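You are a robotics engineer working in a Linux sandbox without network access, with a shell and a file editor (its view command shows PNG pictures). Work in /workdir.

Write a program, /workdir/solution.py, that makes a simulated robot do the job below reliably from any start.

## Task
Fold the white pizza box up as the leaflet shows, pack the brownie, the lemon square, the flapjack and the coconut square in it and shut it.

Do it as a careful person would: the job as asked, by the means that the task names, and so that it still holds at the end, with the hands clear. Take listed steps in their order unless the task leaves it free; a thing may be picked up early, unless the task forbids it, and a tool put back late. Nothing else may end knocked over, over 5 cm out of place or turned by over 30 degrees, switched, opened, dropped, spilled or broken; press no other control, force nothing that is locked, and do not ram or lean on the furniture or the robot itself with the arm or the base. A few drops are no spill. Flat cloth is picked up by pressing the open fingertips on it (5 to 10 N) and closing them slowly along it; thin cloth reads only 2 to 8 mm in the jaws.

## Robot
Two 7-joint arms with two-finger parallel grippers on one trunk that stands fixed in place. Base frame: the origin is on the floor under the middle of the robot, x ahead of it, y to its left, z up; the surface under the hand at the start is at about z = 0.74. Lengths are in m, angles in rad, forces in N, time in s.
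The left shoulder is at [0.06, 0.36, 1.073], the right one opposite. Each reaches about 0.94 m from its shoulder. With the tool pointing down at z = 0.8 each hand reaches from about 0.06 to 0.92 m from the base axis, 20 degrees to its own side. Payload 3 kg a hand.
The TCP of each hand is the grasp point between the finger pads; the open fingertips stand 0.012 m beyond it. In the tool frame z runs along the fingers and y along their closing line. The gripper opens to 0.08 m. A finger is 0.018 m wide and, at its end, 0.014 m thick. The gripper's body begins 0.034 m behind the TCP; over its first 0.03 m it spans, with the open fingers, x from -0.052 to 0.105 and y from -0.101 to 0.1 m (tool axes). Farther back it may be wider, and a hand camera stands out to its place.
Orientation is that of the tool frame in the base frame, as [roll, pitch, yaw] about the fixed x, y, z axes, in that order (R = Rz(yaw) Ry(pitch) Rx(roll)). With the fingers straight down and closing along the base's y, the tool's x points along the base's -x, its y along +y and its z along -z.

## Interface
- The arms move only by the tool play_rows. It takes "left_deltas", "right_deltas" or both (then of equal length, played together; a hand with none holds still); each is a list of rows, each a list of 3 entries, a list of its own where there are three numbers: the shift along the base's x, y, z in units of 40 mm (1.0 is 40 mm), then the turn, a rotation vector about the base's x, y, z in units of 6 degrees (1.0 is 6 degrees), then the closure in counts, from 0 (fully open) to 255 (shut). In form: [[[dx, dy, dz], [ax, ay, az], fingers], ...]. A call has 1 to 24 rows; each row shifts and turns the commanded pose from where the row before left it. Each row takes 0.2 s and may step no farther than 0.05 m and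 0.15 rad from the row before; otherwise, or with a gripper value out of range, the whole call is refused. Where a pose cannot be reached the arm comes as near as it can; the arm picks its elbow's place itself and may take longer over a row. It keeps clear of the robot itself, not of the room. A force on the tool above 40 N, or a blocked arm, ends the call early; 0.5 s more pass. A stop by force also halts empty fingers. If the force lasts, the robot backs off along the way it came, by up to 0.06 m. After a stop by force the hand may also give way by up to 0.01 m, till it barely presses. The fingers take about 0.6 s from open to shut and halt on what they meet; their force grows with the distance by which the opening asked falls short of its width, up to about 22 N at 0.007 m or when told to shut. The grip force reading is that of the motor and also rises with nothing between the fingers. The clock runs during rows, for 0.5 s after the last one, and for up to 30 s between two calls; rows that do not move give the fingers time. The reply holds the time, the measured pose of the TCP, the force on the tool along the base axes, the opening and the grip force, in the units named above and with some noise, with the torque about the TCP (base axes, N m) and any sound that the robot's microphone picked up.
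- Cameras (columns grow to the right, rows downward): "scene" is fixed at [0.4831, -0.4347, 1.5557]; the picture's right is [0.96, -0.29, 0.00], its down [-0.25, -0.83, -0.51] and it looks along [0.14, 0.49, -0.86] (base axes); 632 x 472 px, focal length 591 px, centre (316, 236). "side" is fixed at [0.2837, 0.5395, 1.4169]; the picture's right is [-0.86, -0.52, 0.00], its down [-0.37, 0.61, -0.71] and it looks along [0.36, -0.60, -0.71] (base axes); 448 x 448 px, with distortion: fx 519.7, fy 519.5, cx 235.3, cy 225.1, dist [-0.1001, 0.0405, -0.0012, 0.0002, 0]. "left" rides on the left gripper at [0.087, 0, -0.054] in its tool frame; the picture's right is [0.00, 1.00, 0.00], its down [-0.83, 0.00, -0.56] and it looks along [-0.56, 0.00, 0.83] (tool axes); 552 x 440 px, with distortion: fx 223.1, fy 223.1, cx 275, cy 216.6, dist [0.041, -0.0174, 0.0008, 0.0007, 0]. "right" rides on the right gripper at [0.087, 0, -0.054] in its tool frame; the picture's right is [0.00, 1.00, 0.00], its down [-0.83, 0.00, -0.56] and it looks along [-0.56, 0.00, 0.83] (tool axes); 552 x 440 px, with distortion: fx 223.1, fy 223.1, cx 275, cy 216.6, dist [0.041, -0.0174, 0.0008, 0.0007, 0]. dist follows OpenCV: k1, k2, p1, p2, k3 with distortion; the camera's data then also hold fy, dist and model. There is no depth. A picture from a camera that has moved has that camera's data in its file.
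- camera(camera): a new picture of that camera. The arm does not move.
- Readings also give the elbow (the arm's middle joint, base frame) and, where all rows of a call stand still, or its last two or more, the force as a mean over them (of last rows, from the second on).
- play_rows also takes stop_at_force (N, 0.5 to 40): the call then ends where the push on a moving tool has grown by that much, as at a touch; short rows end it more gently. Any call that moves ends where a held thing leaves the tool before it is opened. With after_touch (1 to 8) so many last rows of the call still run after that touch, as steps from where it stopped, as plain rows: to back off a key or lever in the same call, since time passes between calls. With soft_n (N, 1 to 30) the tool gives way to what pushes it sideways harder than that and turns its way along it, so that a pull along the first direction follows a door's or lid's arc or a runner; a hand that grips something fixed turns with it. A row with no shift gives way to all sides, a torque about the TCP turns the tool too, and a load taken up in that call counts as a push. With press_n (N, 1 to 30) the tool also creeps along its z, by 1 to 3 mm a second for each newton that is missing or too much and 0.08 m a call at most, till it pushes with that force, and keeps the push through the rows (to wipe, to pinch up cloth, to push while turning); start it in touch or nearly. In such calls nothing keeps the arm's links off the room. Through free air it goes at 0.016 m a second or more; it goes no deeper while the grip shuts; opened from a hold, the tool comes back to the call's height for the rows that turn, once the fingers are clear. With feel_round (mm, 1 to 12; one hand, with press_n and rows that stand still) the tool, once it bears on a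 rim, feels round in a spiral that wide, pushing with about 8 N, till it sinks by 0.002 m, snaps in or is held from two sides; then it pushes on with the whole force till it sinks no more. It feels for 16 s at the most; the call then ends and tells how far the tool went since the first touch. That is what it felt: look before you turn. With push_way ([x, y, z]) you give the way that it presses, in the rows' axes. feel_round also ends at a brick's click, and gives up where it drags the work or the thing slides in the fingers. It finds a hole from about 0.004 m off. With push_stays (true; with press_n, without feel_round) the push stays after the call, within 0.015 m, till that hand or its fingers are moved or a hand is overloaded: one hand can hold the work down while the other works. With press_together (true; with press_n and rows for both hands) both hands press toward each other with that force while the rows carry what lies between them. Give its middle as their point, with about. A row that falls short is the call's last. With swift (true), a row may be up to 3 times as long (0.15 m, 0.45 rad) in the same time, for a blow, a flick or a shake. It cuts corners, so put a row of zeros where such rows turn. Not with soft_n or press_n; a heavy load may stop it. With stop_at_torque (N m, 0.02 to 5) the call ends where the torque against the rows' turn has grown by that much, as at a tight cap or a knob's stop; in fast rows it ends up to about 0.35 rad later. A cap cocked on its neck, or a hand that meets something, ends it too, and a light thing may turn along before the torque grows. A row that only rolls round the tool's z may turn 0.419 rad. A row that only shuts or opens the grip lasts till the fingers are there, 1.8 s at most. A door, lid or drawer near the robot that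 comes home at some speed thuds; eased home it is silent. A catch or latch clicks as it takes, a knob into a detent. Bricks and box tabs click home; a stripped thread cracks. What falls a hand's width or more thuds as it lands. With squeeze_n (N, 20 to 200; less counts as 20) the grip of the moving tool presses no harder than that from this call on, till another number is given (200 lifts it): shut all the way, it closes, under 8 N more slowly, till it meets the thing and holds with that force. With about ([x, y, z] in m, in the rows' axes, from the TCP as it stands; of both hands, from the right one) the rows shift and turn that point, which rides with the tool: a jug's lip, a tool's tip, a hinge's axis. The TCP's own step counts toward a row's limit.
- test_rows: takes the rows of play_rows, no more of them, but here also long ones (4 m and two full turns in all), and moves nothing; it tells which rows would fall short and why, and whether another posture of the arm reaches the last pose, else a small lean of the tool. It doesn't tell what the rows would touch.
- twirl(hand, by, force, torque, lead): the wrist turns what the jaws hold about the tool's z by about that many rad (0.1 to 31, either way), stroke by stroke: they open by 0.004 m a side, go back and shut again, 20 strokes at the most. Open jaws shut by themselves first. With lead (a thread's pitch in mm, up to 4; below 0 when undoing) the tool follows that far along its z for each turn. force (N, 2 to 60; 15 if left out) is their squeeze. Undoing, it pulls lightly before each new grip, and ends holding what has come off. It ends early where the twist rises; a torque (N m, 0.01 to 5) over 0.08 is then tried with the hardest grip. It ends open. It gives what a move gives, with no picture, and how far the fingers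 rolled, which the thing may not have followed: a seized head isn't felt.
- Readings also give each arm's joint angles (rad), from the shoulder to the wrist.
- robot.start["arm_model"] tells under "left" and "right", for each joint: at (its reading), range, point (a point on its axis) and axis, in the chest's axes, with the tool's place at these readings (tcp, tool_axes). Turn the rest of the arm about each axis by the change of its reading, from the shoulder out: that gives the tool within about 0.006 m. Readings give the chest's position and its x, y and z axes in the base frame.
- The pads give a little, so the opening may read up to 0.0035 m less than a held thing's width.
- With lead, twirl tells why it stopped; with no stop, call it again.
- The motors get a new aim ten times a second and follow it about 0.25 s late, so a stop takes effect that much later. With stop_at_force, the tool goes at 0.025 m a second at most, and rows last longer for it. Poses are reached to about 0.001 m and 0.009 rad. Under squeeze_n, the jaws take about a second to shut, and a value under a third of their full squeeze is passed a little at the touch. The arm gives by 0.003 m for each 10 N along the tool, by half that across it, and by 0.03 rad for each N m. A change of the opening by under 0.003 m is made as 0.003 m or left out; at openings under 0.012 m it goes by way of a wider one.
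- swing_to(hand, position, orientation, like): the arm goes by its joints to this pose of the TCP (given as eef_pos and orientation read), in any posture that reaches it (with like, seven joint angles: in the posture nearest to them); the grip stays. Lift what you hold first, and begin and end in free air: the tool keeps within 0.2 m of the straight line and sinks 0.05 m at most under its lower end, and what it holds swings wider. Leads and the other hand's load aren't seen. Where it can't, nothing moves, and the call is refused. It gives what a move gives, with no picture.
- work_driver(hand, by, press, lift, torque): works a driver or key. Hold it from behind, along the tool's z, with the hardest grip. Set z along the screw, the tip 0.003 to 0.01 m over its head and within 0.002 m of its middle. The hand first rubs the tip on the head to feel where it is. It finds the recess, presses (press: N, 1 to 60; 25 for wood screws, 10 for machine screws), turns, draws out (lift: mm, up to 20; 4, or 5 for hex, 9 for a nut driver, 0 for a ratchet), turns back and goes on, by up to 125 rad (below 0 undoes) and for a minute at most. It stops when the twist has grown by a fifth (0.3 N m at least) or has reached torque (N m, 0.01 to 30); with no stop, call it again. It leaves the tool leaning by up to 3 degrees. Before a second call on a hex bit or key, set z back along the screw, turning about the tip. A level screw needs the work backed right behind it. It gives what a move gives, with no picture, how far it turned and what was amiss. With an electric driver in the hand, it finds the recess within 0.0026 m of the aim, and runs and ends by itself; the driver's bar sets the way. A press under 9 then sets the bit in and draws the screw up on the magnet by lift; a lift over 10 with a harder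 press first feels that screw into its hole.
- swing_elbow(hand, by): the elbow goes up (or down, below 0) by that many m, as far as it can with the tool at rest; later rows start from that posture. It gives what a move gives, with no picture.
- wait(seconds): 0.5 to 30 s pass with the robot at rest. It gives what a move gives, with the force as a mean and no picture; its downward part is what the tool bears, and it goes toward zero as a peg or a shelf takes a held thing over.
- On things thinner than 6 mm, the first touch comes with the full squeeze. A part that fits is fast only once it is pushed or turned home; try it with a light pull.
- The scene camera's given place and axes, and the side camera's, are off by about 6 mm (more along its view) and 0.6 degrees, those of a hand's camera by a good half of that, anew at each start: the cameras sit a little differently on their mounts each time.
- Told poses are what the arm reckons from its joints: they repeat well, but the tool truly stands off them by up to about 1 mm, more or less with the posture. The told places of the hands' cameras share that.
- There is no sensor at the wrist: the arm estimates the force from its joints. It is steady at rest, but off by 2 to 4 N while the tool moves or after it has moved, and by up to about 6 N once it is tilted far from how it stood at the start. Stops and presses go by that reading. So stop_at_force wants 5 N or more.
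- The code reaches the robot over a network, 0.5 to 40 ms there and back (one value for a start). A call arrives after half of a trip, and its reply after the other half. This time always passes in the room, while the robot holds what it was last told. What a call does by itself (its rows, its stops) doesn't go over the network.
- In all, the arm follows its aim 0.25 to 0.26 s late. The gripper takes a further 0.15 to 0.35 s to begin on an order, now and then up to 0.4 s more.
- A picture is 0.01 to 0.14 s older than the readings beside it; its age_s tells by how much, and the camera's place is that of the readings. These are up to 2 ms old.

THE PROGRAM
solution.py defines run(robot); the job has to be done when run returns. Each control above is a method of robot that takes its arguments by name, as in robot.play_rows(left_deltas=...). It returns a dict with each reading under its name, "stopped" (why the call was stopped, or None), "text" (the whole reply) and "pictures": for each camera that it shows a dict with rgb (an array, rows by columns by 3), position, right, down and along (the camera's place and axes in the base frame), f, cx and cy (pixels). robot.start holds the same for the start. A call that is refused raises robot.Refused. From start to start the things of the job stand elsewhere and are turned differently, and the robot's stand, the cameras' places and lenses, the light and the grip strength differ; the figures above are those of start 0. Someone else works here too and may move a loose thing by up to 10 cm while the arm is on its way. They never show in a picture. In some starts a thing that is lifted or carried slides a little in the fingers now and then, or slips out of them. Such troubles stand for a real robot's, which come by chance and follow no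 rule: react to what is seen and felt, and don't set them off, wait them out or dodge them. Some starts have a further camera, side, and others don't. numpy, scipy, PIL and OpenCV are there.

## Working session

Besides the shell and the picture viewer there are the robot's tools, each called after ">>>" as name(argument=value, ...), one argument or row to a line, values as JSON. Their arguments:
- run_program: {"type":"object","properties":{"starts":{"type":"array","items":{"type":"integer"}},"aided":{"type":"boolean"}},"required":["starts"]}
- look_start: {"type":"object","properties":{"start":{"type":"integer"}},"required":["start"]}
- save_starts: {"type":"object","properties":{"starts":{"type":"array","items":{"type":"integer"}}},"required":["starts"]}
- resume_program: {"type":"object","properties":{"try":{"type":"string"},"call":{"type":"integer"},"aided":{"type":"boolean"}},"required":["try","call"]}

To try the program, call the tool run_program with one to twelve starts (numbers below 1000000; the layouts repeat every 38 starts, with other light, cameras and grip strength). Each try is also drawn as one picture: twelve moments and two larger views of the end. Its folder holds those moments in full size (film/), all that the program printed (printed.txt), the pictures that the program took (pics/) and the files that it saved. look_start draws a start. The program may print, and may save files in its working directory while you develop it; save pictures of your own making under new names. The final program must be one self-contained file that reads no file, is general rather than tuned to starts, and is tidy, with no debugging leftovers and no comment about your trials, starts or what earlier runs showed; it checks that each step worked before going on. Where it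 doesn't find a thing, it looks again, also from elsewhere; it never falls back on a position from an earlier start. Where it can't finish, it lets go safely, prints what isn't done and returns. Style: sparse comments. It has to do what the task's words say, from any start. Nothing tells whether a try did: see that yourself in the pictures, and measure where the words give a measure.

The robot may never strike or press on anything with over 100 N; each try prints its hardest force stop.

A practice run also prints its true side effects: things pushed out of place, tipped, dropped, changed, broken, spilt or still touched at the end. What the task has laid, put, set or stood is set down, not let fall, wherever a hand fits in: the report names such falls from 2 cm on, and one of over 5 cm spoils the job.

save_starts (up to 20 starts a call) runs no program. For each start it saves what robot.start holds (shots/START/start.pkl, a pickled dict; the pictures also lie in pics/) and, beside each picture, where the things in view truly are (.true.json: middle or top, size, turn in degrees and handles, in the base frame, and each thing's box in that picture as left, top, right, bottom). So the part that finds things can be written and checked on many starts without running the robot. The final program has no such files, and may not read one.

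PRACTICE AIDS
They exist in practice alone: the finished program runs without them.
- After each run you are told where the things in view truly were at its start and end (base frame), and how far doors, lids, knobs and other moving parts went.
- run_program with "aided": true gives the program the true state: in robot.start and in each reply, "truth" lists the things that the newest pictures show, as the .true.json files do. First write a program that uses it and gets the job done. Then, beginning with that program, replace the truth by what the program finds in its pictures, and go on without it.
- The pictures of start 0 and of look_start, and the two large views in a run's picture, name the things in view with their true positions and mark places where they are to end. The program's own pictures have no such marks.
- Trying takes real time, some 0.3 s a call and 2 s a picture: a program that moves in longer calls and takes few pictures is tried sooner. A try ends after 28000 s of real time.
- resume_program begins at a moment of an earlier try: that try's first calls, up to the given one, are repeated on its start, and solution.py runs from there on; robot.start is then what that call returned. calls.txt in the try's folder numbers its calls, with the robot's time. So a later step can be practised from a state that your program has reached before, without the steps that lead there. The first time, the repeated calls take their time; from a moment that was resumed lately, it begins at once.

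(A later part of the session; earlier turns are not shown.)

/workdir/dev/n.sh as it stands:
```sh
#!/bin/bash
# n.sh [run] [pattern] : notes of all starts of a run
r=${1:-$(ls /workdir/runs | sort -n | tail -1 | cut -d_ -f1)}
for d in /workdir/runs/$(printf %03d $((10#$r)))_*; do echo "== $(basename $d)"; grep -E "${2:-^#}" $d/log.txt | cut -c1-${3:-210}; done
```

>>> run_program(
  starts=[25,2,28,4,17,21],
  aided=true,
)

```text
start 25: the program ran to its end; ended at 254 s after 148 calls; force stops 5, the hardest at 40 N; side effects: none; picture: runs/058_start25/film.png
truly, at the start (base frame, m): white pizza box middle [0.617, -0.068, 0.742], turned -167.0 degrees; brownie middle [0.788, 0.06, 0.759], turned -83.0 degrees; white pizza box inside top [0.617, -0.069, 0.743], turned -167.0 degrees; lemon square middle [0.8, -0.021, 0.759], turned -79.0 degrees; flapjack middle [0.813, -0.102, 0.759], turned -84.0 degrees; coconut square middle [0.825, -0.183, 0.759], turned -81.0 degrees; blue lolly stick middle [0.613, 0.227, 0.797], turned -90.0 degrees; purple lolly stick middle [0.688, 0.227, 0.797], turned -90.0 degrees; white pizza box right lid wing middle [0.571, -0.303, 0.741], turned to 0.0 degrees (shut 90.0, open 0.0); orange lolly stick middle [0.613, 0.303, 0.797], turned -90.0 degrees; white pizza box inner wall middle [0.581, 0.094, 0.742], turned to 0.0 degrees (shut 90.0, open 0.0); white pizza box wall top middle [0.586, 0.067, 0.742], turned to 0.0 degrees (shut 90.0, open 0.0); white pizza box lid flap middle [0.686, -0.377, 0.741], turned to -0.0 degrees (shut 90.0, open 0.0); white pizza box lid middle [0.664, -0.279, 0.741], turned to 0.1 degrees (shut 90.0, open 0.0); white pizza box front wall middle [0.592, 0.041,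 0.742], turned to 0.0 degrees (shut 90.0, open 0.0); yellow lolly stick middle [0.688, 0.303, 0.797], turned -90.0 degrees
truly, at the end (base frame, m): white pizza box middle [0.436, -0.141, 0.74], turned -132.0 degrees; brownie middle [0.788, 0.06, 0.759], turned -83.0 degrees; white pizza box inside top [0.437, -0.143, 0.742], turned -132.0 degrees; lemon square middle [0.8, -0.021, 0.759], turned -79.0 degrees; flapjack middle [0.813, -0.102, 0.759], turned -84.0 degrees; coconut square middle [0.825, -0.183, 0.759], turned -81.0 degrees; white pizza box inner wall middle [0.363, -0.076, 0.796], turned to 49.3 degrees (shut 90.0, open 0.0); white pizza box wall top middle [0.349, -0.063, 0.778], turned to 43.8 degrees (shut 90.0, open 0.0); white pizza box left front ear middle [0.422, -0.032, 0.776], turned to 89.9 degrees (shut 90.0, open 0.0); white pizza box front wall middle [0.36, -0.073, 0.756], turned to 51.2 degrees (shut 90.0, open 0.0); white pizza box right front ear middle [0.326, -0.14, 0.774], turned to 91.9 degrees (shut 90.0, open 0.0); white pizza box lid middle [0.597, -0.286, 0.743], turned to 0.2 degrees (shut 90.0, open 0.0); white pizza box right back ear middle [0.451, -0.255, 0.777], turned to 79.8 degrees (shut 90.0, open 0.0); white pizza box right lid wing middle [0.536, -0.359, 0.742], turned to 0.6 degrees (shut 90.0, open 0.0); white pizza box back wall middle [0.519, -0.216, 0.743], turned to -1.7 degrees (shut 90.0, open 0.0); white pizza box left back ear middle [0.552, -0.146, 0.779], turned to 74.4 degrees (shut 90.0, open 0.0)
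truly, parts that move: white pizza box right lid wing turns from 90 (shut) to 0 (open) degrees: 0 at the start, 0 to 0.6 on the way, 0.6 at the end; white pizza box inner wall turns from 90 (shut) to 0 (open) degrees: 0 at the start, 0 to 107.3 on the way, 49.3 at the end; white pizza box wall top turns from 90 (shut) to 0 (open) degrees: 0 at the start, 0 to 90.3 on the way, 43.8 at the end; white pizza box lid flap turns from 90 (shut) to 0 (open) degrees: -0 at the start, -0 to -0 on the way, 0 at the end; white pizza box lid turns from 90 (shut) to 0 (open) degrees: 0.1 at the start, -0 to 3.4 on the way, 0.2 at the end; white pizza box front wall turns from 90 (shut) to 0 (open) degrees: 0 at the start, -0.1 to 90.3 on the way, 51.2 at the end; white pizza box right back ear turns from 90 (shut) to 0 (open) degrees: -0 at the start, -0 to 166.6 on the way, 79.8 at the end; white pizza box left lid wing turns from 90 (shut) to 0 (open) degrees: 0 at the start, 0 to 0.9 on the way, 0.9 at the end
<run_path>.Trouble: the front wall does not stay rolled in

start 2: the program ran to its end; ended at 262 s after 158 calls; force stops 3, the hardest at 42 N; side effects: none; picture: runs/058_start2/film.png
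truly, at the start (base frame, m): white pizza box middle [0.686, 0.015, 0.741], turned -168.0 degrees; brownie middle [0.896, 0.128, 0.759], turned -95.0 degrees; white pizza box inside top [0.687, 0.013, 0.743], turned -168.0 degrees; lemon square middle [0.89, 0.046, 0.759], turned -92.0 degrees; flapjack middle [0.885, -0.036, 0.759], turned -97.0 degrees; coconut square middle [0.879, -0.118, 0.759], turned -93.0 degrees; blue lolly stick middle [0.663, 0.327, 0.797], turned -90.0 degrees; white pizza box inner wall middle [0.653, 0.177, 0.741], turned to 0.0 degrees (shut 90.0, open 0.0); white pizza box right front ear middle [0.561, 0.104, 0.741], turned to -0.0 degrees (shut 90.0, open 0.0); white pizza box wall top middle [0.659, 0.15, 0.741], turned to -0.0 degrees (shut 90.0, open 0.0); purple lolly stick middle [0.738, 0.327, 0.797], turned -90.0 degrees; white pizza box front wall middle [0.664, 0.123, 0.741], turned to -0.0 degrees (shut 90.0, open 0.0); orange lolly stick middle [0.663, 0.403, 0.797], turned -90.0 degrees; white pizza box right back ear middle [0.605, -0.114, 0.741], turned to 0.0 degrees (shut 90.0, open 0.0); white pizza box right lid wing middle [0.637, -0.219, 0.741], turned to 0.0 degrees (shut 90.0, open 0.0); stick holder middle [0.738, 0.365, 0.769], turned -90.0 degrees
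truly, at the end (base frame, m): white pizza box middle [0.522, -0.09, 0.742], turned -113.0 degrees; brownie middle [0.896, 0.128, 0.759], turned -95.0 degrees; white pizza box inside top [0.524, -0.091, 0.743], turned -113.0 degrees; lemon square middle [0.89, 0.046, 0.759], turned -92.0 degrees; flapjack middle [0.885, -0.036, 0.759], turned -97.0 degrees; coconut square middle [0.879, -0.118, 0.759], turned -93.0 degrees; white pizza box inner wall middle [0.43, -0.051, 0.801], turned to 61.5 degrees (shut 90.0, open 0.0); white pizza box wall top middle [0.415, -0.044, 0.782], turned to 26.4 degrees (shut 90.0, open 0.0); white pizza box right front ear middle [0.418, -0.124, 0.778], turned to 91.5 degrees (shut 90.0, open 0.0); white pizza box front wall middle [0.429, -0.05, 0.76], turned to 51.4 degrees (shut 90.0, open 0.0); white pizza box left front ear middle [0.475, 0.009, 0.778], turned to 90.6 degrees (shut 90.0, open 0.0); white pizza box lid middle [0.721, -0.177, 0.742], turned to 0.3 degrees (shut 90.0, open 0.0); white pizza box right back ear middle [0.571, -0.193, 0.777], turned to 84.5 degrees (shut 90.0, open 0.0); white pizza box right lid wing middle [0.685, -0.266, 0.742], turned to 1.4 degrees (shut 90.0, open 0.0); white pizza box back wall middle [0.624, -0.135, 0.742], turned to -0.4 degrees (shut 90.0, open 0.0); white pizza box right side middle [0.484, -0.178, 0.761], turned to 53.3 degrees (shut 90.0, open 0.0)
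truly, parts that move: white pizza box inner wall turns from 90 (shut) to 0 (open) degrees: 0 at the start, 0 to 134.4 on the way, 61.5 at the end; white pizza box right front ear turns from 90 (shut) to 0 (open) degrees: -0 at the start, -0 to 166.1 on the way, 91.5 at the end; white pizza box wall top turns from 90 (shut) to 0 (open) degrees: -0 at the start, -0 to 63.4 on the way, 26.4 at the end; white pizza box front wall turns from 90 (shut) to 0 (open) degrees: -0 at the start, -0.1 to 90.7 on the way, 51.4 at the end; white pizza box right back ear turns from 90 (shut) to 0 (open) degrees: 0 at the start, 0 to 166 on the way, 84.5 at the end; white pizza box right lid wing turns from 90 (shut) to 0 (open) degrees: 0 at the start, 0 to 1.4 on the way, 1.4 at the end; white pizza box lid flap turns from 90 (shut) to 0 (open) degrees: 0 at the start, 0 to 0 on the way, 0 at the end; white pizza box lid turns from 90 (shut) to 0 (open) degrees: 0 at the start, 0 to 1.5 on the way, 0.3 at the end
<run_path>.Trouble: the front wall does not stay rolled in

start 28: the program ran to its end; ended at 238 s after 138 calls; force stops 3, the hardest at 41 N; side effects: none; picture: runs/058_start28/film.png
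truly, at the start (base frame, m): white pizza box middle [0.6, -0.016, 0.742], turned -6.0 degrees; brownie middle [0.791, 0.114, 0.759], turned -93.0 degrees; white pizza box inside top [0.601, -0.015, 0.743], turned -6.0 degrees; lemon square middle [0.789, 0.032, 0.759], turned -89.0 degrees; flapjack middle [0.787, -0.05, 0.759], turned -95.0 degrees; coconut square middle [0.785, -0.132, 0.759], turned -91.0 degrees; purple lolly stick middle [0.638, 0.327, 0.797], turned -90.0 degrees; blue lolly stick middle [0.563, 0.327, 0.797], turned -90.0 degrees; green lolly stick middle [0.713, 0.327, 0.797], turned -90.0 degrees; yellow lolly stick middle [0.638, 0.403, 0.797], turned -90.0 degrees; orange lolly stick middle [0.563, 0.403, 0.797], turned -90.0 degrees; stick holder middle [0.638, 0.365, 0.769], turned -90.0 degrees; red lolly stick middle [0.713, 0.403, 0.797], turned -90.0 degrees; white pizza box lid middle [0.625, 0.199, 0.744], turned to 1.1 degrees (shut 90.0, open 0.0); white pizza box lid flap middle [0.636, 0.299, 0.748], turned to 0.0 degrees (shut 90.0, open 0.0); white pizza box left lid wing middle [0.53, 0.212, 0.745], turned to -0.0 degrees (shut 90.0, open 0.0)
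truly, at the end (base frame, m): white pizza box middle [0.494, -0.121, 0.742], turned -25.0 degrees; brownie middle [0.791, 0.114, 0.759], turned -93.0 degrees; white pizza box inside top [0.494, -0.119, 0.743], turned -25.0 degrees; lemon square middle [0.789, 0.032, 0.759], turned -89.0 degrees; flapjack middle [0.787, -0.05, 0.759], turned -95.0 degrees; coconut square middle [0.785, -0.132, 0.759], turned -91.0 degrees; white pizza box inner wall middle [0.452, -0.209, 0.799], turned to 66.0 degrees (shut 90.0, open 0.0); white pizza box wall top middle [0.444, -0.226, 0.783], turned to 27.3 degrees (shut 90.0, open 0.0); white pizza box right front ear middle [0.524, -0.226, 0.778], turned to 91.9 degrees (shut 90.0, open 0.0); white pizza box front wall middle [0.45, -0.212, 0.761], turned to 51.8 degrees (shut 90.0, open 0.0); white pizza box left front ear middle [0.393, -0.164, 0.778], turned to 91.9 degrees (shut 90.0, open 0.0); white pizza box lid middle [0.586, 0.075, 0.741], turned to 0.0 degrees (shut 90.0, open 0.0); white pizza box left back ear middle [0.464, -0.011, 0.777], turned to 83.2 degrees (shut 90.0, open 0.0); white pizza box left lid wing middle [0.501, 0.119, 0.742], turned to 0.7 degrees (shut 90.0, open 0.0); white pizza box back wall middle [0.541, -0.02, 0.742], turned to -0.0 degrees (shut 90.0, open 0.0); white pizza box right side middle [0.58, -0.162, 0.761], turned to 53.6 degrees (shut 90.0, open 0.0)
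truly, parts that move: white pizza box lid turns from 90 (shut) to 0 (open) degrees: 1.1 at the start, 0 to 1.1 on the way, 0 at the end; white pizza box lid flap turns from 90 (shut) to 0 (open) degrees: 0 at the start, 0 to 0.1 on the way, 0.1 at the end; white pizza box left lid wing turns from 90 (shut) to 0 (open) degrees: -0 at the start, -0 to 0.7 on the way, 0.7 at the end; white pizza box front wall turns from 90 (shut) to 0 (open) degrees: 0.3 at the start, -0.1 to 90.7 on the way, 51.8 at the end; white pizza box wall top turns from 90 (shut) to 0 (open) degrees: 0.1 at the start, 0.1 to 60.3 on the way, 27.3 at the end; white pizza box inner wall turns from 90 (shut) to 0 (open) degrees: 0.1 at the start, 0.1 to 135.6 on the way, 66 at the end; white pizza box right lid wing turns from 90 (shut) to 0 (open) degrees: -0 at the start, -0 to 0.9 on the way, 0.9 at the end; white pizza box back wall turns from 90 (shut) to 0 (open) degrees: 0.6 at the start, -0.7 to 0.8 on the way, -0 at the end
<run_path>.Trouble: the front wall does not stay rolled in

start 4: the program ran to its end; ended at 235 s after 136 calls; force stops 3, the hardest at 40 N; side effects: none; picture: runs/058_start4/film.png
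truly, at the start (base frame, m): white pizza box middle [0.633, 0.098, 0.741], turned 148.0 degrees; brownie middle [0.84, 0.051, 0.759], turned -90.0 degrees; white pizza box inside top [0.632, 0.097, 0.743], turned 148.0 degrees; lemon square middle [0.842, -0.03, 0.759], turned -86.0 degrees; flapjack middle [0.844, -0.112, 0.759], turned -92.0 degrees; coconut square middle [0.847, -0.194, 0.759], turned -88.0 degrees; blue lolly stick middle [0.613, 0.327, 0.797], turned -90.0 degrees; purple lolly stick middle [0.688, 0.327, 0.797], turned -90.0 degrees; orange lolly stick middle [0.613, 0.403, 0.797], turned -90.0 degrees; yellow lolly stick middle [0.688, 0.403, 0.797], turned -90.0 degrees; green lolly stick middle [0.763, 0.327, 0.797], turned -90.0 degrees; stick holder middle [0.688, 0.365, 0.769], turned -90.0 degrees; white pizza box right front ear middle [0.605, 0.25, 0.741], turned to -0.0 degrees (shut 90.0, open 0.0); white pizza box left lid wing middle [0.596, -0.138, 0.741], turned to 0.0 degrees (shut 90.0, open 0.0); red lolly stick middle [0.763, 0.403, 0.797], turned -90.0 degrees; white pizza box front wall middle [0.693, 0.192, 0.741], turned to -0.0 degrees (shut 90.0, open 0.0)
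truly, at the end (base frame, m): white pizza box middle [0.558, -0.029, 0.742], turned -158.0 degrees; brownie middle [0.84, 0.051, 0.759], turned -90.0 degrees; white pizza box inside top [0.558, -0.031, 0.743], turned -158.0 degrees; lemon square middle [0.842, -0.03, 0.759], turned -86.0 degrees; flapjack middle [0.844, -0.112, 0.759], turned -92.0 degrees; coconut square middle [0.847, -0.194, 0.759], turned -88.0 degrees; white pizza box inner wall middle [0.521, 0.063, 0.799], turned to 64.4 degrees (shut 90.0, open 0.0); white pizza box wall top middle [0.514, 0.08, 0.782], turned to 30.0 degrees (shut 90.0, open 0.0); white pizza box left front ear middle [0.593, 0.076, 0.778], turned to 88.5 degrees (shut 90.0, open 0.0); white pizza box front wall middle [0.52, 0.066, 0.76], turned to 50.6 degrees (shut 90.0, open 0.0); white pizza box right front ear middle [0.46, 0.02, 0.778], turned to 91.3 degrees (shut 90.0, open 0.0); white pizza box lid middle [0.639, -0.23, 0.741], turned to 0.0 degrees (shut 90.0, open 0.0); white pizza box right back ear middle [0.522, -0.137, 0.777], turned to 82.1 degrees (shut 90.0, open 0.0); white pizza box back wall middle [0.599, -0.132, 0.742], turned to -0.0 degrees (shut 90.0, open 0.0); white pizza box left side middle [0.647, 0.007, 0.761], turned to 53.7 degrees (shut 90.0, open 0.0); white pizza box right lid wing middle [0.551, -0.268, 0.742], turned to 0.5 degrees (shut 90.0, open 0.0)
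truly, parts that move: white pizza box right front ear turns from 90 (shut) to 0 (open) degrees: -0 at the start, -0 to 165.7 on the way, 91.3 at the end; white pizza box left lid wing turns from 90 (shut) to 0 (open) degrees: 0 at the start, 0 to 0.4 on the way, 0.4 at the end; white pizza box front wall turns from 90 (shut) to 0 (open) degrees: -0 at the start, -0.1 to 90.8 on the way, 50.6 at the end; white pizza box wall top turns from 90 (shut) to 0 (open) degrees: -0 at the start, -0 to 65.9 on the way, 30 at the end; white pizza box inner wall turns from 90 (shut) to 0 (open) degrees: -0 at the start, -0 to 135.3 on the way, 64.4 at the end; white pizza box lid turns from 90 (shut) to 0 (open) degrees: -0 at the start, -0.1 to 0.2 on the way, 0 at the end; white pizza box back wall turns from 90 (shut) to 0 (open) degrees: -0 at the start, -0.8 to 0.5 on the way, -0 at the end; white pizza box right lid wing turns from 90 (shut) to 0 (open) degrees: 0 at the start, 0 to 0.5 on the way, 0.5 at the end
<run_path>.Trouble: the front wall does not stay rolled in

start 17: the program ran to its end; ended at 282 s after 167 calls; force stops 3, the hardest at 54 N; side effects: none; picture: runs/058_start17/film.png
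truly, at the start (base frame, m): white pizza box middle [0.642, 0.058, 0.741], turned -173.0 degrees; brownie middle [0.835, -0.003, 0.759], turned -91.0 degrees; white pizza box inside top [0.643, 0.056, 0.743], turned -173.0 degrees; lemon square middle [0.835, -0.085, 0.759], turned -88.0 degrees; flapjack middle [0.836, -0.167, 0.759], turned -93.0 degrees; coconut square middle [0.836, -0.249, 0.759], turned -89.0 degrees; blue lolly stick middle [0.613, 0.277, 0.797], turned -90.0 degrees; white pizza box lid flap middle [0.683, -0.257, 0.741], turned to 0.0 degrees (shut 90.0, open 0.0); white pizza box right lid wing middle [0.575, -0.172, 0.741], turned to 0.0 degrees (shut 90.0, open 0.0); purple lolly stick middle [0.688, 0.277, 0.797], turned -90.0 degrees; orange lolly stick middle [0.613, 0.353, 0.797], turned -90.0 degrees; white pizza box right front ear middle [0.523, 0.156, 0.741], turned to -0.0 degrees (shut 90.0, open 0.0); white pizza box lid middle [0.67, -0.156, 0.741], turned to 0.0 degrees (shut 90.0, open 0.0); white pizza box wall top middle [0.625, 0.195, 0.741], turned to -0.0 degrees (shut 90.0, open 0.0); white pizza box front wall middle [0.628, 0.168, 0.741], turned to -0.0 degrees (shut 90.0, open 0.0); white pizza box inner wall middle [0.621, 0.222, 0.741], turned to 0.0 degrees (shut 90.0, open 0.0)
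truly, at the end (base frame, m): white pizza box middle [0.534, -0.095, 0.742], turned -161.0 degrees; brownie middle [0.835, -0.003, 0.759], turned -91.0 degrees; white pizza box inside top [0.534, -0.096, 0.743], turned -161.0 degrees; lemon square middle [0.835, -0.085, 0.759], turned -88.0 degrees; flapjack middle [0.836, -0.167, 0.759], turned -93.0 degrees; coconut square middle [0.836, -0.249, 0.759], turned -89.0 degrees; white pizza box inner wall middle [0.502, -0.003, 0.8], turned to 47.8 degrees (shut 90.0, open 0.0); white pizza box wall top middle [0.496, 0.015, 0.783], turned to 43.7 degrees (shut 90.0, open 0.0); white pizza box left front ear middle [0.575, 0.007, 0.778], turned to 90.5 degrees (shut 90.0, open 0.0); white pizza box front wall middle [0.501, 0.001, 0.76], turned to 51.3 degrees (shut 90.0, open 0.0); white pizza box right front ear middle [0.439, -0.041, 0.778], turned to 92.2 degrees (shut 90.0, open 0.0); white pizza box lid middle [0.604, -0.299, 0.741], turned to 0.1 degrees (shut 90.0, open 0.0); white pizza box right back ear middle [0.492, -0.202, 0.777], turned to 80.4 degrees (shut 90.0, open 0.0); white pizza box back wall middle [0.57, -0.199, 0.742], turned to -0.1 degrees (shut 90.0, open 0.0); white pizza box right lid wing middle [0.515, -0.333, 0.742], turned to 1.2 degrees (shut 90.0, open 0.0); white pizza box left back ear middle [0.633, -0.153, 0.777], turned to 80.7 degrees (shut 90.0, open 0.0)
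truly, parts that move: white pizza box lid flap turns from 90 (shut) to 0 (open) degrees: 0 at the start, 0 to 1.1 on the way, 1.1 at the end; white pizza box right lid wing turns from 90 (shut) to 0 (open) degrees: 0 at the start, 0 to 1.2 on the way, 1.2 at the end; white pizza box right front ear turns from 90 (shut) to 0 (open) degrees: -0 at the start, -0 to 167.5 on the way, 92.2 at the end; white pizza box lid turns from 90 (shut) to 0 (open) degrees: 0 at the start, -0.2 to 0.3 on the way, 0.1 at the end; white pizza box wall top turns from 90 (shut) to 0 (open) degrees: -0 at the start, -0 to 97.8 on the way, 43.7 at the end; white pizza box front wall turns from 90 (shut) to 0 (open) degrees: -0 at the start, -0.1 to 90.6 on the way, 51.3 at the end; white pizza box inner wall turns from 90 (shut) to 0 (open) degrees: 0 at the start, 0 to 108.2 on the way, 47.8 at the end; white pizza box left lid wing turns from 90 (shut) to 0 (open) degrees: 0 at the start, 0 to 0.6 on the way, 0.6 at the end
<run_path>.Trouble: the front wall does not stay rolled in

start 21: the program ran to its end; ended at 274 s after 160 calls; force stops 3, the hardest at 44 N; side effects: none; picture: runs/058_start21/film.png
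truly, at the start (base frame, m): white pizza box middle [0.559, -0.015, 0.742], turned 177.0 degrees; brownie middle [0.766, -0.078, 0.759], turned -96.0 degrees; white pizza box inside top [0.558, -0.017, 0.743], turned 177.0 degrees; lemon square middle [0.76, -0.16, 0.759], turned -92.0 degrees; flapjack middle [0.753, -0.242, 0.759], turned -98.0 degrees; coconut square middle [0.747, -0.323, 0.759], turned -94.0 degrees; white pizza box lid flap middle [0.541, -0.332, 0.741], turned to -0.0 degrees (shut 90.0, open 0.0); white pizza box lid middle [0.547, -0.231, 0.741], turned to 0.1 degrees (shut 90.0, open 0.0); blue lolly stick middle [0.563, 0.227, 0.797], turned -90.0 degrees; white pizza box right lid wing middle [0.451, -0.229, 0.741], turned to 0.0 degrees (shut 90.0, open 0.0); white pizza box right front ear middle [0.459, 0.103, 0.742], turned to 0.0 degrees (shut 90.0, open 0.0); white pizza box front wall middle [0.565, 0.096, 0.742], turned to 0.0 degrees (shut 90.0, open 0.0); white pizza box right side middle [0.453, -0.009, 0.742], turned to -0.0 degrees (shut 90.0, open 0.0); white pizza box wall top middle [0.566, 0.123, 0.742], turned to 0.0 degrees (shut 90.0, open 0.0); white pizza box left lid wing middle [0.642, -0.239, 0.741], turned to 0.0 degrees (shut 90.0, open 0.0); white pizza box inner wall middle [0.568, 0.15, 0.742], turned to 0.0 degrees (shut 90.0, open 0.0)
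truly, at the end (base frame, m): white pizza box middle [0.403, -0.199, 0.742], turned -127.0 degrees; brownie middle [0.766, -0.078, 0.759], turned -96.0 degrees; white pizza box inside top [0.404, -0.2, 0.743], turned -127.0 degrees; lemon square middle [0.76, -0.16, 0.759], turned -92.0 degrees; flapjack middle [0.753, -0.242, 0.759], turned -98.0 degrees; coconut square middle [0.747, -0.323, 0.759], turned -94.0 degrees; white pizza box inner wall middle [0.323, -0.139, 0.8], turned to 63.4 degrees (shut 90.0, open 0.0); white pizza box wall top middle [0.309, -0.128, 0.782], turned to 26.5 degrees (shut 90.0, open 0.0); white pizza box right front ear middle [0.293, -0.207, 0.778], turned to 91.2 degrees (shut 90.0, open 0.0); white pizza box front wall middle [0.321, -0.138, 0.76], turned to 51.6 degrees (shut 90.0, open 0.0); white pizza box left front ear middle [0.379, -0.091, 0.778], turned to 90.2 degrees (shut 90.0, open 0.0); white pizza box lid middle [0.576, -0.328, 0.742], turned to 0.3 degrees (shut 90.0, open 0.0); white pizza box right back ear middle [0.426, -0.309, 0.777], turned to 86.8 degrees (shut 90.0, open 0.0); white pizza box back wall middle [0.491, -0.265, 0.742], turned to -0.4 degrees (shut 90.0, open 0.0); white pizza box right lid wing middle [0.521, -0.406, 0.742], turned to 1.3 degrees (shut 90.0, open 0.0); white pizza box right side middle [0.345, -0.275, 0.761], turned to 53.2 degrees (shut 90.0, open 0.0)
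truly, parts that move: white pizza box lid flap turns from 90 (shut) to 0 (open) degrees: -0 at the start, -0 to 0.1 on the way, 0.1 at the end; white pizza box lid turns from 90 (shut) to 0 (open) degrees: 0.1 at the start, -0.1 to 0.5 on the way, 0.3 at the end; white pizza box right lid wing turns from 90 (shut) to 0 (open) degrees: 0 at the start, 0 to 1.4 on the way, 1.3 at the end; white pizza box right front ear turns from 90 (shut) to 0 (open) degrees: 0 at the start, 0 to 165.2 on the way, 91.2 at the end; white pizza box front wall turns from 90 (shut) to 0 (open) degrees: 0 at the start, -0.1 to 90.7 on the way, 51.6 at the end; white pizza box right side turns from 90 (shut) to 0 (open) degrees: -0 at the start, -0.2 to 92 on the way, 53.2 at the end; white pizza box wall top turns from 90 (shut) to 0 (open) degrees: 0 at the start, 0 to 63 on the way, 26.5 at the end; white pizza box left lid wing turns from 90 (shut) to 0 (open) degrees: 0 at the start, 0 to 0.8 on the way, 0.8 at the end
<run_path>.Trouble: the front wall does not stay rolled in
```

```bash
cd /workdir; dev/n.sh "" '^# .*(LOOK|BLANK|room|EXC|LOST|TROUBLE|click)' 130 | sed 's/ box\[.*//'
```

```text
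== 058_start17
# 9 BLANK 12s share 0.96 err [ 0.7 -0.7  0.2] {}
# 19 LOOK ['near back ear'] 32s share 0.94 err [ 1.6  0.2 -0.3] {}
# 23 room [642.6  59.2   6.7] [604. -78.   0.] [-60.   18.1] 4
# 29 LOOK [] 49s share 0.95 err [ 1.4 -0.9  0.1] {}
# 29 room [603.4 -77.9   0.1] [604. -78.   0.] [17.5 18.1] 4
# 39 LOOK ['far back ear'] 68s share 0.94 err [ 0.4 -0.6  0.4] {}
# 50 LOOK ['near front ear'] 88s share 0.93 err [ 0.8  0.1 -0.5] {}
# 61 LOOK ['far front ear'] 107s share 0.93 err [ 0.6 -0.4  0.2] {}
# 84 TROUBLE make_tray stopped in row 11 (left hand): the force on the tool passed its limit at 54 N (the readings are from after 
# 89 LOST 0.16393442622950818
# 97 LOOK ['near side', 'far side', 'front', 'near side', 'far side'] 170s share 0.93 err [ 1.3 -1.5 -0.1] {'top': '0/37', 'front'
# 102 TROUBLE make_tray left hand out of reach, approached as far as the arm can: row 1 (row 1: the arm is stretched; short by 0.0
# 107 LOOK ['near side', 'far side', 'front', 'near side', 'far side'] 186s share 0.93 err [ 1.4 -1.3 -0.2] {'top': '0/37', 'front
# 134 TROUBLE make_tray stopped in row 3 (left hand): the force on the tool passed its limit at 42 N (the readings are from after 
# 139 LOST 0.25925925925925924
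# 146 LOOK ['near side', 'far side', 'front', 'near side', 'far side'] 251s share 0.92 err [ 0.2 -1.6 -0.3] {'far front ear': '92/
# 155 TROUBLE make_tray stopped in row 3 (right hand): the force on the tool passed its limit at 42 N (the readings are from after
# 160 LOST 0.18032786885245902
# 167 LOOK ['near side', 'far side', 'front', 'near side', 'far side'] 282s share 0.65 err [ 5.   1.1 -1.1] {'top': '0/44', 'front
# EXC [('1452', 'run'), ('1377', 'fold'), ('1346', 'make_tray'), ('1312', 'tries')] <run_path>.Trouble: the front wall does not st
== 058_start2
# 9 BLANK 10s share 0.96 err [ 0.7  0.3 -0.4] {}
# 21 LOOK ['near back ear'] 32s share 0.95 err [0.5 1.3 0.3] {}
# 24 room [685.5  16.3  11.3] [656. -14.   8.] [-24.  12.] 2
# 32 LOOK [] 47s share 0.95 err [0.2 0.7 0. ] {}
# 32 room [656.2 -13.3   8. ] [656. -14.   8.] [ 8. 12.] 2
# 42 LOOK ['far back ear'] 66s share 0.95 err [0.1 0.4 0.2] {}
# 54 LOOK ['near front ear'] 86s share 0.94 err [-0.4  0.8  0.3] {}
# 64 LOOK ['far front ear'] 106s share 0.93 err [-0.2  0.6  0.2] {}
# 96 clicks 0
# 99 LOOK ['near side', 'far side', 'front', 'near side', 'far side'] 166s share 0.94 err [-0.1  0.9  0.5] {'inner': '52/64', 'top
# 107 TROUBLE make_tray stopped in row 3 (right hand): the force on the tool passed its limit at 40 N (the readings are from after
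# 112 LOST 0.30275229357798167
# 118 LOOK ['near side', 'far side', 'front', 'near side', 'far side'] 197s share 0.70 err [ 3.2  1.4 -0.6] {'inner': '0/62', 'top
# 127 TROUBLE make_tray stopped in row 3 (right hand): the force on the tool passed its limit at 42 N (the readings are from after
# 132 LOST 0.07317073170731707
# 138 LOOK ['near side', 'far side', 'front', 'near side', 'far side'] 229s share 0.91 err [0.2 0.  0.2] {'inner': '90/61', 'near 
# 146 TROUBLE make_tray stopped in row 3 (right hand): the force on the tool passed its limit at 40 N (the readings are from after
# 151 LOST 0.09259259259259259
# 158 LOOK ['near side', 'far side', 'front', 'near side', 'far side'] 262s share 0.91 err [ 0.4 -0.5 -0.3] {'inner': '90/62', 'to
# EXC [('1452', 'run'), ('1377', 'fold'), ('1346', 'make_tray'), ('1312', 'tries')] <run_path>.Trouble: the front wall does not st
== 058_start21
# 9 BLANK 10s share 0.96 err [-1.8  0.2 -0.1] {}
# 19 LOOK ['near back ear'] 30s share 0.94 err [-1.   0.5 -0.5] {}
# 22 room [556.  -13.5  -3.5] [ 548. -150.    0.] [-60.6  20. ] 4
# 29 LOOK [] 49s share 0.95 err [-1.   0.4  0.3] {}
# 29 room [ 548.  -148.6    0.3] [ 548. -150.    0.] [20. 20.] 4
# 39 LOOK ['far back ear'] 68s share 0.93 err [-1.3  0.4 -0.4] {}
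# 51 LOOK ['near front ear'] 89s share 0.93 err [-0.8  0.9 -0.4] {}
# 63 LOOK ['far front ear'] 110s share 0.93 err [-0.9  0.4  0.3] {}
# 97 clicks 0
# 100 LOOK ['near side', 'far side', 'front', 'near side', 'far side'] 174s share 0.88 err [-1.1 -0.3  0.4] {'top': '42/25', 'inne
# 109 TROUBLE make_tray stopped in row 3 (right hand): the force on the tool passed its limit at 40 N (the readings are from after
# 114 LOST 0.31601731601731603
# 120 LOOK ['near side', 'far side', 'front', 'near side', 'far side'] 206s share 0.94 err [-1.2 -0.8 -0.3] {'top': '40/26', 'inne
# 129 TROUBLE make_tray stopped in row 3 (right hand): the force on the tool passed its limit at 44 N (the readings are from after
# 135 LOST 0.07526881720430108
# 141 LOOK ['near side', 'far side', 'front', 'near side', 'far side'] 240s share 0.93 err [-2.2 -1.   0.6] {'top': '42/26', 'inne
# 149 TROUBLE make_tray stopped in row 3 (right hand): the force on the tool passed its limit at 40 N (the readings are from after
# 154 LOST 0.0967741935483871
# 160 LOOK ['near side', 'far side', 'front', 'near side', 'far side'] 274s share 0.89 err [-1.5  0.1  0.4] {'top': '42/26', 'inne
# EXC [('1452', 'run'), ('1377', 'fold'), ('1346', 'make_tray'), ('1312', 'tries')] <run_path>.Trouble: the front wall does not st
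== 058_start25
# 9 BLANK 10s share 0.95 err [ 0.3  1.  -0.3] {}
# 19 LOOK ['near back ear'] 31s share 0.96 err [0.8 1.  0.5] {}
# 23 room [616.8 -66.   12.5] [ 592. -118.    0.] [1.7 8. ] 4
# 30 LOOK [] 50s share 0.95 err [0.8 0.8 0.2] {}
# 30 room [ 591.8 -117.2    0.2] [ 592. -118.    0.] [8. 8.] 4
# 41 LOOK ['far back ear'] 70s share 0.95 err [1.1 0.6 0.6] {}
# 52 LOOK ['near front ear'] 90s share 0.94 err [1.4 0.3 0.6] {}
# 63 LOOK ['far front ear'] 110s share 0.94 err [1.6 0.3 0.3] {}
# 92 TROUBLE make_tray stopped in row 3 (left hand): the force on the tool passed its limit at 40 N (the readings are from after t
# 97 LOOK ['near side', 'far side', 'front', 'near side', 'far side'] 168s share 0.63 err [ 2.3 -0.9 -0.3] {'inner': '0/54', 'top'
# 105 TROUBLE make_tray stopped in row 3 (right hand): the force on the tool passed its limit at 40 N (the readings are from after
# 111 LOST 0.07471264367816093
# 117 LOOK ['near side', 'far side', 'front', 'near side', 'far side'] 200s share 0.90 err [1.  0.  0.5] {'far side': '38/54', 'fa
# 126 TROUBLE make_tray stopped in row 3 (right hand): the force on the tool passed its limit at 40 N (the readings are from after
# 131 LOST 0.11627906976744186
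# 138 LOOK ['near side', 'far side', 'front', 'near side', 'far side'] 235s share 0.85 err [ 1.3 -0.2  0.1] {'far side': '58/54', 
# 143 TROUBLE make_tray stopped in row 13 (right hand): the force on the tool passed its limit at 40 N (the readings are from afte
# 148 LOOK ['near side', 'far side', 'front', 'near side', 'far side'] 254s share 0.79 err [2.7 0.1 0. ] {'inner': '89/49', 'top':
# EXC [('1452', 'run'), ('1377', 'fold'), ('1346', 'make_tray'), ('1312', 'tries')] <run_path>.Trouble: the front wall does not st
== 058_start28
# 11 BLANK 10s share 0.90 err [ 1.   0.2 -0.4] {}
# 21 LOOK ['near back ear'] 31s share 0.85 err [ 0.9  0.8 -0. ] {}
# 24 room [599.9 -16.2  -6. ] [ 572. -134.    0.] [-12.  20.] 4
# 30 LOOK [] 47s share 0.91 err [ 0.8 -0.7  0.5] {}
# 30 room [ 572.8 -133.7    0.5] [ 572. -134.    0.] [36. 20.] 4
# 40 LOOK ['far back ear'] 66s share 0.92 err [0.4 0.1 0.1] {}
# 51 LOOK ['near front ear'] 86s share 0.91 err [ 0.8  0.4 -0. ] {}
# 62 LOOK ['far front ear'] 107s share 0.90 err [0.6 0.1 0.1] {}
# 94 clicks 0
# 97 LOOK ['near side', 'far side', 'front', 'near side', 'far side'] 166s share 0.92 err [ 0.9  1.4 -0.2] {'front': '47/52', 'top
# 106 TROUBLE make_tray stopped in row 3 (left hand): the force on the tool passed its limit at 40 N (the readings are from after 
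# 111 LOST 0.2838983050847458
# 118 LOOK ['near side', 'far side', 'front', 'near side', 'far side'] 198s share 0.74 err [1.5 0.9 0.1] {'front': '45/51', 'top':
# 123 TROUBLE make_tray stopped in row 10 (left hand): the force on the tool passed its limit at 40 N (the readings are from after
# 128 LOOK ['near side', 'far side', 'front', 'near side', 'far side'] 217s share 0.86 err [1.8 1.7 0.6] {'top': '43/26', 'inner':
# 133 TROUBLE make_tray stopped in row 15 (right hand): the force on the tool passed its limit at 41 N (the readings are from afte
# 138 LOOK ['near side', 'far side', 'front', 'near side', 'far side'] 238s share 0.78 err [ 2.  -0.2  0.2] {'front': '81/52', 'to
# EXC [('1452', 'run'), ('1377', 'fold'), ('1346', 'make_tray'), ('1312', 'tries')] <run_path>.Trouble: the front wall does not st
== 058_start4
# 11 BLANK 12s share 0.95 err [ 0.3  1.6 -0.4] {}
# 21 LOOK ['near back ear'] 31s share 0.93 err [0.9 1.3 0. ] {}
# 24 room [632.9 101.3 -33. ] [624. -30.   0.] [-76.  20.] 4
# 30 LOOK [] 48s share 0.94 err [0.2 1.4 0.1] {}
# 30 room [624.2 -27.6   0.1] [624. -30.   0.] [16. 20.] 4
# 42 LOOK ['far back ear'] 68s share 0.95 err [0.5 1.7 0.6] {}
# 52 LOOK ['near front ear'] 87s share 0.90 err [1.  2.4 0.5] {}
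# 63 LOOK ['far front ear'] 107s share 0.91 err [0.1 1.8 0.3] {'far front ear': '85/90'}
# 97 clicks 0
# 100 LOOK ['near side', 'far side', 'front', 'near side', 'far side'] 169s share 0.88 err [ 1.1  1.5 -0.4] {'top': '41/27', 'inne
# 105 TROUBLE make_tray stopped in row 12 (right hand): the force on the tool passed its limit at 40 N (the readings are from afte
# 110 LOOK ['near side', 'far side', 'front', 'near side', 'far side'] 190s share 0.85 err [ 0.6  1.7 -0.2] {'front': '48/52', 'to
# 117 TROUBLE make_tray stopped in row 2 (right hand): the force on the tool passed its limit at 40 N (the readings are from after
# 122 LOOK ['near side', 'far side', 'front', 'near side', 'far side'] 211s share 0.73 err [ 4.2  1.7 -0.5] {'front': '81/52', 'to
# 131 TROUBLE make_tray stopped in row 2 (right hand): the force on the tool passed its limit at 40 N (the readings are from after
# 136 LOOK ['near side', 'far side', 'front', 'near side', 'far side'] 235s share 0.70 err [ 4.1  2.9 -0.8] {'front': '81/51', 'to
# EXC [('1452', 'run'), ('1377', 'fold'), ('1346', 'make_tray'), ('1312', 'tries')] <run_path>.Trouble: the front wall does not st
```

```bash
cd /workdir && awk '$1+0>=65 && $1+0<=96 || /^#.* (sides|rolled|closed|lifted)/' runs/058_start2/log.txt | head -42 | sed 's/ box\[/ b[/; s/bE[NF]=[0-9]* //g; s/lid=[0-9]* //; s/wing.=[0-9]* //g' | cut -c1-215
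```

```text
65 109s raise_sides/make_tray B[   0.1 -150.1   11.5] e[ 0.  -0.   0.3] F[0.8 0.9 3.1] o79.8 F[139.2  83.1  90.2] e[-0.4  0.   0.1] F[-2.8  0.8  0.8] o0.0    b[ 0 -1  2] -172 t0 fEF=91 
66 110s hold_down/raise_sides B[   0.3 -150.5    4. ] e[ 0.3 -0.5  0.8] F[-0.4  1.2  1.5] o79.8 (f z89.9 F[-2  1  0])    b[ 0 -1  2] -172 t0 fEF=91 
67 111s press/hold_down B[   0.  -150.6    3.4] e[4.2 0.2 0.2] F[ 0.9  0.4 24.4] o79.4 (f z90.2 F[-2  1  0])    b[ 0 -1  2] -172 t0 fEF=91 
68 113s push_side/raise_sides F[145.1  82.9  50.1] e[-0.1 -0.  -0.3] F[-1.9  0.6  0.3] o0.0 (b z3.4 F[ 0  0 27])    b[ 0 -1  2] -172 t0 fEF=91 
69 116s push_side/raise_sides F[43.8 81.5 46.1] e[ 0.1 -1.5  4.3] F[-2.   0.5  9.4] o0.0 (b z3.4 F[ 0  0 28])    b[-1  0  1] -171 t0 fEF=94 sideF=92 
70 118s press/push_side F[43.8 81.5 46.1] e[ 0.7 -1.9  4.3] F[-3.   1.3 13.5] o0.0 (b z3.4 F[ 0  0 28])    b[-1  0  1] -171 t0 fEF=94 sideF=92 
72 122s push_side/raise_sides F[-146.1   82.3   51. ] e[-0.4 -0.4  0.2] F[-1.6 -0.5  0.1] o0.0 (b z3.4 F[-2  0 30])    b[-1  0  2] -171 t0 fEN=92 
73 125s push_side/raise_sides F[-44.8  82.   46.4] e[-1.1 -1.   4.6] F[-10.8   3.2  11. ] o0.0 (b z3.4 F[ 1  0 27])    b[ 1 -1  1] -172 t0 fEN=93 sideN=92 
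74 126s press/push_side F[-44.6  82.   46.2] e[-0.3 -1.4  4.4] F[-9.   1.5 14.3] o0.0 (b z3.4 F[ 1  0 27])    b[ 1 -1  1] -172 t0 fEN=93 sideN=92 
75 128s push_side/raise_sides B[ 50.5 -82.8  67.8] e[-0.4  0.1  0.3] F[1.2 1.1 0.9] o79.8 (f z46.1 F[-5  0 14])    b[ 2 -1  1] -172 t0 fEN=93 sideN=92 sideF=50 fEF=90 
76 131s push_side/raise_sides B[  2.8 -83.7  46.9] e[ 3.1 -0.7  5.1] F[5.3 0.9 9.5] o79.0 (f z46.1 F[-4  0 14])    b[ 1 -2  1] -173 t0 fEN=93 sideN=92 fEF=90 sideF=91 
77 132s press/push_side B[  2.  -83.7  46. ] e[5.2 0.  4.2] F[ 8.9  1.4 25.7] o78.3 (f z46.1 F[-5  1 16])    b[ 1 -2  1] -173 t0 fEN=93 sideN=92 fEF=90 sideF=92 
# 77 sides b[ 1 -2  1] -173 t0 fEN=93 sideN=92 fEF=90 sideF=92 
78 136s roll_front/make_tray F[  0.3 166.5   9.7] e[ 0.2 -0.1  0.2] F[-1.8  0.2 -0.8] o49.4 (b z46.0 F[ 5  2 27])    b[ 1 -2  1] -173 t0 fEN=93 fEF=90 sideF=92 sideN=92 
79 137s lift_edge/roll_front F[  0.9 160.3   2.5] e[0.9 2.7 1.5] F[-3.8  8.   3.9] o51.3 (b z46.0 F[ 5  2 27])    b[ 1 -2  1] -173 t0 fEN=93 fEF=90 sideF=92 sideN=92 
80 140s lift_edge/roll_front F[  1.2 133.3  52.1] e[1.2 2.7 3.4] F[-3.6  7.3  4.6] o50.5 (b z46.0 F[ 3 -2 28])    b[ 1 -3  1] -173 t0 inner=44 top=22 fEN=93 fEF=90 sideF=92 sideN=92 
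81 141s roll_front/make_tray F[  0.1 170.3  65.1] e[ 0.1 -0.2  1.3] F[-1.1 -0.2 -1.4] o49.4 (b z46.0 F[ 2 -2 29])    b[ 1 -3  1] -173 t0 inner=16 top=6 sideF=92 fEN=93 sideN=92 fEF=90 
# 81 inner lifted b[ 1 -3  1] -173 t0 inner=16 top=6 sideF=92 fEN=93 sideN=92 fEF=90 
82 143s roll_front/make_tray F[  0.8 204.6   7. ] e[-0.  0. -0.] F[-1.6  0.8 -0.4] o0.0 (b z46.2 F[ 2 -2 29])    b[ 1 -3  1] -173 t0 inner=16 top=6 sideF=92 sideN=92 fEN=93 fEF=90 
83 145s roll_front/make_tray F[ -0.6 164.2  54.7] e[-0.6  0.2  0.2] F[-2.2  2.4  0.9] o34.2 (b z46.2 F[ 3  0 28])    b[ 1 -3  1] -173 t0 inner=42 top=22 front=24 fEN=93 fEF=90 sideF=92 sideN=92 
# 83 half rolled b[ 1 -3  1] -173 t0 inner=42 top=22 front=24 fEN=93 fEF=90 sideF=92 sideN=92 
84 148s roll_front/make_tray F[ 0.1 70.3 20.9] e[ 0.1 -1.7  1.9] F[-1.7 -0.9  2.8] o35.0 (b z46.2 F[ 3  0 28])    b[ 1 -3  1] -173 t0 inner=116 front=87 top=25 fEN=93 fEF=90 sideN=92 sideF=92 
# 84 rolled b[ 1 -3  1] -173 t0 inner=116 front=87 top=25 fEN=93 fEF=90 sideN=92 sideF=92 
85 149s roll_front/make_tray F[-1.2 72.6 19.7] e[-1.2 -2.6  0.7] F[-0.1 -4.   0.5] o27.0 (b z46.2 F[ 3  0 28])    b[ 1 -3  1] -173 t0 inner=127 front=90 top=22 fEN=92 fEF=90 sideN=92 sideF=92 
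86 150s roll_front/make_tray F[-2.1 76.2 19. ] e[-2.1 -3.5  0. ] F[-0.9 -7.5 -0.1] o19.4 (b z45.9 F[ 3  2 28])    b[ 1 -2  1] -173 t0 inner=134 front=91 top=25 fEN=91 fEF=90 sideN=92 sideF=92 
87 152s roll_front/make_tray F[-2.6 79.2 18.6] e[-2.6 -4.2 -0.4] F[-2.3 -6.9  0.2] o15.2 (b z46.2 F[ 3  4 28])    b[ 0 -1  1] -173 t0 inner=132 front=91 top=34 fEN=90 fEF=90 sideN=92 sideF=92 
# 87 closed b[ 0 -1  1] -173 t0 inner=132 front=91 top=34 fEN=90 fEF=90 sideN=92 sideF=92 
88 153s make_tray/attempt B[  2.1 -82.9  60. ] e[-0.  0.  0.] F[ 2.  -0.1  2.8] o79.8 (f z18.5 F[-2  0  0])    b[4 3 2] -172 t0 inner=129 front=91 top=39 fEN=90 fEF=90 sideN=92 sideF=92 
89 154s latch/make_tray F[-0.9 83.2 18.5] e[-0.9  0.  -0.5] F[-2.7 -0.3 -0.3] o12.9 (b z60.4 F[2 0 3])    b[4 2 2] -172 t0 inner=128 front=91 top=43 fEN=90 fEF=90 sideN=92 sideF=92 
90 156s latch/make_tray F[ 1.5 82.7 11. ] e[ 1.5 -0.5  4. ] F[-1.7  1.1  7.9] o12.2 (b z60.6 F[2 0 2])    b[4 1 1] -172 t0 front=91 inner=124 top=50 fEN=90 fEF=90 sideN=92 sideF=92 
91 157s latch/make_tray F[ 1.3 82.5  8.2] e[ 1.3 -0.7  8.2] F[-4.9  3.1 16.5] o12.5 (b z60.8 F[1 0 3])    b[5 1 1] -172 t0 front=90 inner=123 top=52 fEN=90 fEF=90 sideN=92 sideF=92 
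92 158s latch/make_tray F[ 1.5 82.4  7.9] e[ 1.5 -0.8 12.9] F[-8.1  5.7 26.8] o12.5 (b z61.0 F[1 1 3])    b[5 1 2] -172 t0 front=90 inner=120 top=55 fEN=90 fEF=90 sideN=88 sideF=88 
93 159s latch/make_tray F[ 1.7 82.2  7.8] e[ 1.7 -1.  15.8] F[-9.6  6.6 31. ] o12.9 (b z61.0 F[2 0 3])    b[5 1 2] -172 t0 front=90 inner=118 top=57 fEN=90 fEF=90 sideN=88 sideF=88 
94 160s latch/make_tray F[ 2.2 81.8  7.4] e[ 2.2 -1.4 18.4] F[-12.    7.9  36.2] o13.3 (b z61.3 F[2 0 3])    b[5 1 2] -172 t0 front=90 inner=111 top=63 fEN=90 fEF=90 sideN=88 sideF=88 
95 162s latch/make_tray F[ 0.1 83.5 10.2] e[0.1 0.1 1.2] F[-1.6  0.   2.8] o60.4 (b z60.5 F[2 1 3])    b[4 8 1] -172 t0 front=86 inner=71 top=32 fEN=89 fEF=89 sideN=81 sideF=81 
96 163s latch/make_tray F[-0.7 83.7 78.6] e[-0.3  0.2 -0.2] F[-1.1  0.3 -1.9] o60.4 (b z60.7 F[2 1 3])    b[4 1 1] -172 t0 inner=64 top=26 front=52 fEN=86 fEF=86 sideN=60 sideF=54 
# EXC [('1452', 'run'), ('1377', 'fold'), ('1346', 'make_tray'), ('1312', 'tries')] <run_path>.Trouble: the front wall does not stay rolled in
```

```bash
cd /workdir && tail -22 runs/026_start29/log.txt | sed 's/ box\[/ b[/; s/bE[NF]=[0-9]* //g; s/lid=[0-9]* //; s/wing.=[0-9]* //g' | cut -c1-215
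```

```text
[] []
4 127s  F[ 0.9 83.5 14.7] e[0.9 0.3 2.7] F[-0.8 -0.   5.2] o9.2 (b z60.6 Fz-1)    b[0 0 2] 177 t0 front=90.3 inner=116.2 top=63.4 fEN=90.0 bEF=93.2 bEN=90.9 sideF=88.0 sideN=88.0 
[] []
5 128s  F[ 0.5 83.1  9.1] e[ 0.5 -0.1  2.1] F[0.2 0.5 5.6] o9.2 (b z60.6 Fz-0)    b[0 0 2] 177 t0 front=90.4 inner=117.5 top=62.0 fEN=90.0 bEF=93.1 bEN=90.8 sideF=88.0 sideN=88.0 
[] []
6 129s  F[ 1.3 83.2  7.2] e[ 1.3 -0.   3.2] F[ 1.2 -0.9  6.4] o9.2 (b z60.6 Fz-1)    b[0 0 2] 177 t0 front=90.4 inner=117.5 top=62.1 fEN=90.0 bEF=93.0 bEN=90.7 sideF=88.0 sideN=88.0 
[] []
7 130s  F[ 1.3 83.2  7.1] e[ 1.3 -0.   6.1] F[-1.2  0.1 11.7] o9.2 (b z60.7 Fz-0)    b[0 0 2] 177 t0 front=90.4 inner=117.3 top=62.3 fEN=90.0 bEF=93.0 bEN=90.7 sideF=88.0 sideN=88.0 
[] []
8 131s  F[ 1.5 83.3  6.9] e[1.5 0.1 8.9] F[-4.7  1.9 19.2] o9.2 (b z60.8 Fz-1)    b[0 0 2] 177 t0 front=90.3 inner=114.9 top=64.9 fEN=89.8 bEF=93.0 bEN=90.7 sideF=88.1 sideN=88.1 
[] []
9 132s  F[ 1.7 83.   6.4] e[ 1.7 -0.2 11.4] F[-7.1  1.4 25.2] o9.7 (b z60.9 Fz-1)    b[ 0 -1  2] 177 t0 front=90.2 inner=110.3 top=69.3 fEN=89.7 bEF=93.0 bEN=90.7 back=-0.6 sideF=88.3 sideN=88.3 
[] []
10 133s  F[ 2.  83.   5.5] e[ 2.  -0.2 13.5] F[-7.5  2.2 30.2] o9.2 (b z61.0 Fz-1)   {'heard': 'click, click'} b[ 0 -1  3] 177 t1 front=90.0 inner=99.9 top=80.5 fEN=89.6 bEF=93.0 bEN=90.7 back=-1.0 sideF=88.8 sideN=
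['heard: click, click'] ['heard']
11 134s  F[ 2.1 82.8  5.4] e[ 2.1 -0.4 16.4] F[-6.8  1.7 32. ] o9.2 (b z61.1 Fz-0)    b[ 1 -1  2] 177 t1 front=90.0 inner=99.9 top=80.6 fEN=89.6 bEN=90.7 bEF=93.0 back=-0.8 sideF=88.8 sideN=88.8 
[] []
12 136s  F[ 2.4 82.7  5.3] e[ 2.4 -0.5 16.3] F[-8.3  2.5 36.2] o9.2 (b z61.1 Fz-0)    b[ 1 -1  2] 177 t0 front=90.0 inner=99.5 top=81.0 fEN=89.6 bEN=90.7 bEF=93.0 back=-0.6 sideF=88.8 sideN=88.8 
[] []
13 139s  F[-0.2 83.6  9.1] e[-0.2  0.2  0.1] F[ 0.4 -1.  -0.2] o60.0 (b z60.6 Fz1)    b[-3  0  2] 177 t0 front=89.5 inner=99.7 top=79.3 fEN=89.6 bEF=93.0 bEN=90.7 sideF=88.7 sideN=88.7 
14 141s  F[ -0.9 100.4 119.7] e[-0.5  0.2 -0.2] F[-0.6 -1.6  0.6] o60.0 (b z60.5 Fz0)    b[-3  0  2] 177 t0 bEF=93.0 bEN=90.7 top=79.3 inner=99.7 front=89.5 fEN=89.6 sideF=88.7 sideN=88.7 
# 16 end b[-3  0  2] 177 t0 bEF=93.0 bEN=90.7 top=79.3 inner=99.7 front=89.5 fEN=89.6 sideF=88.7 sideN=88.7 
```

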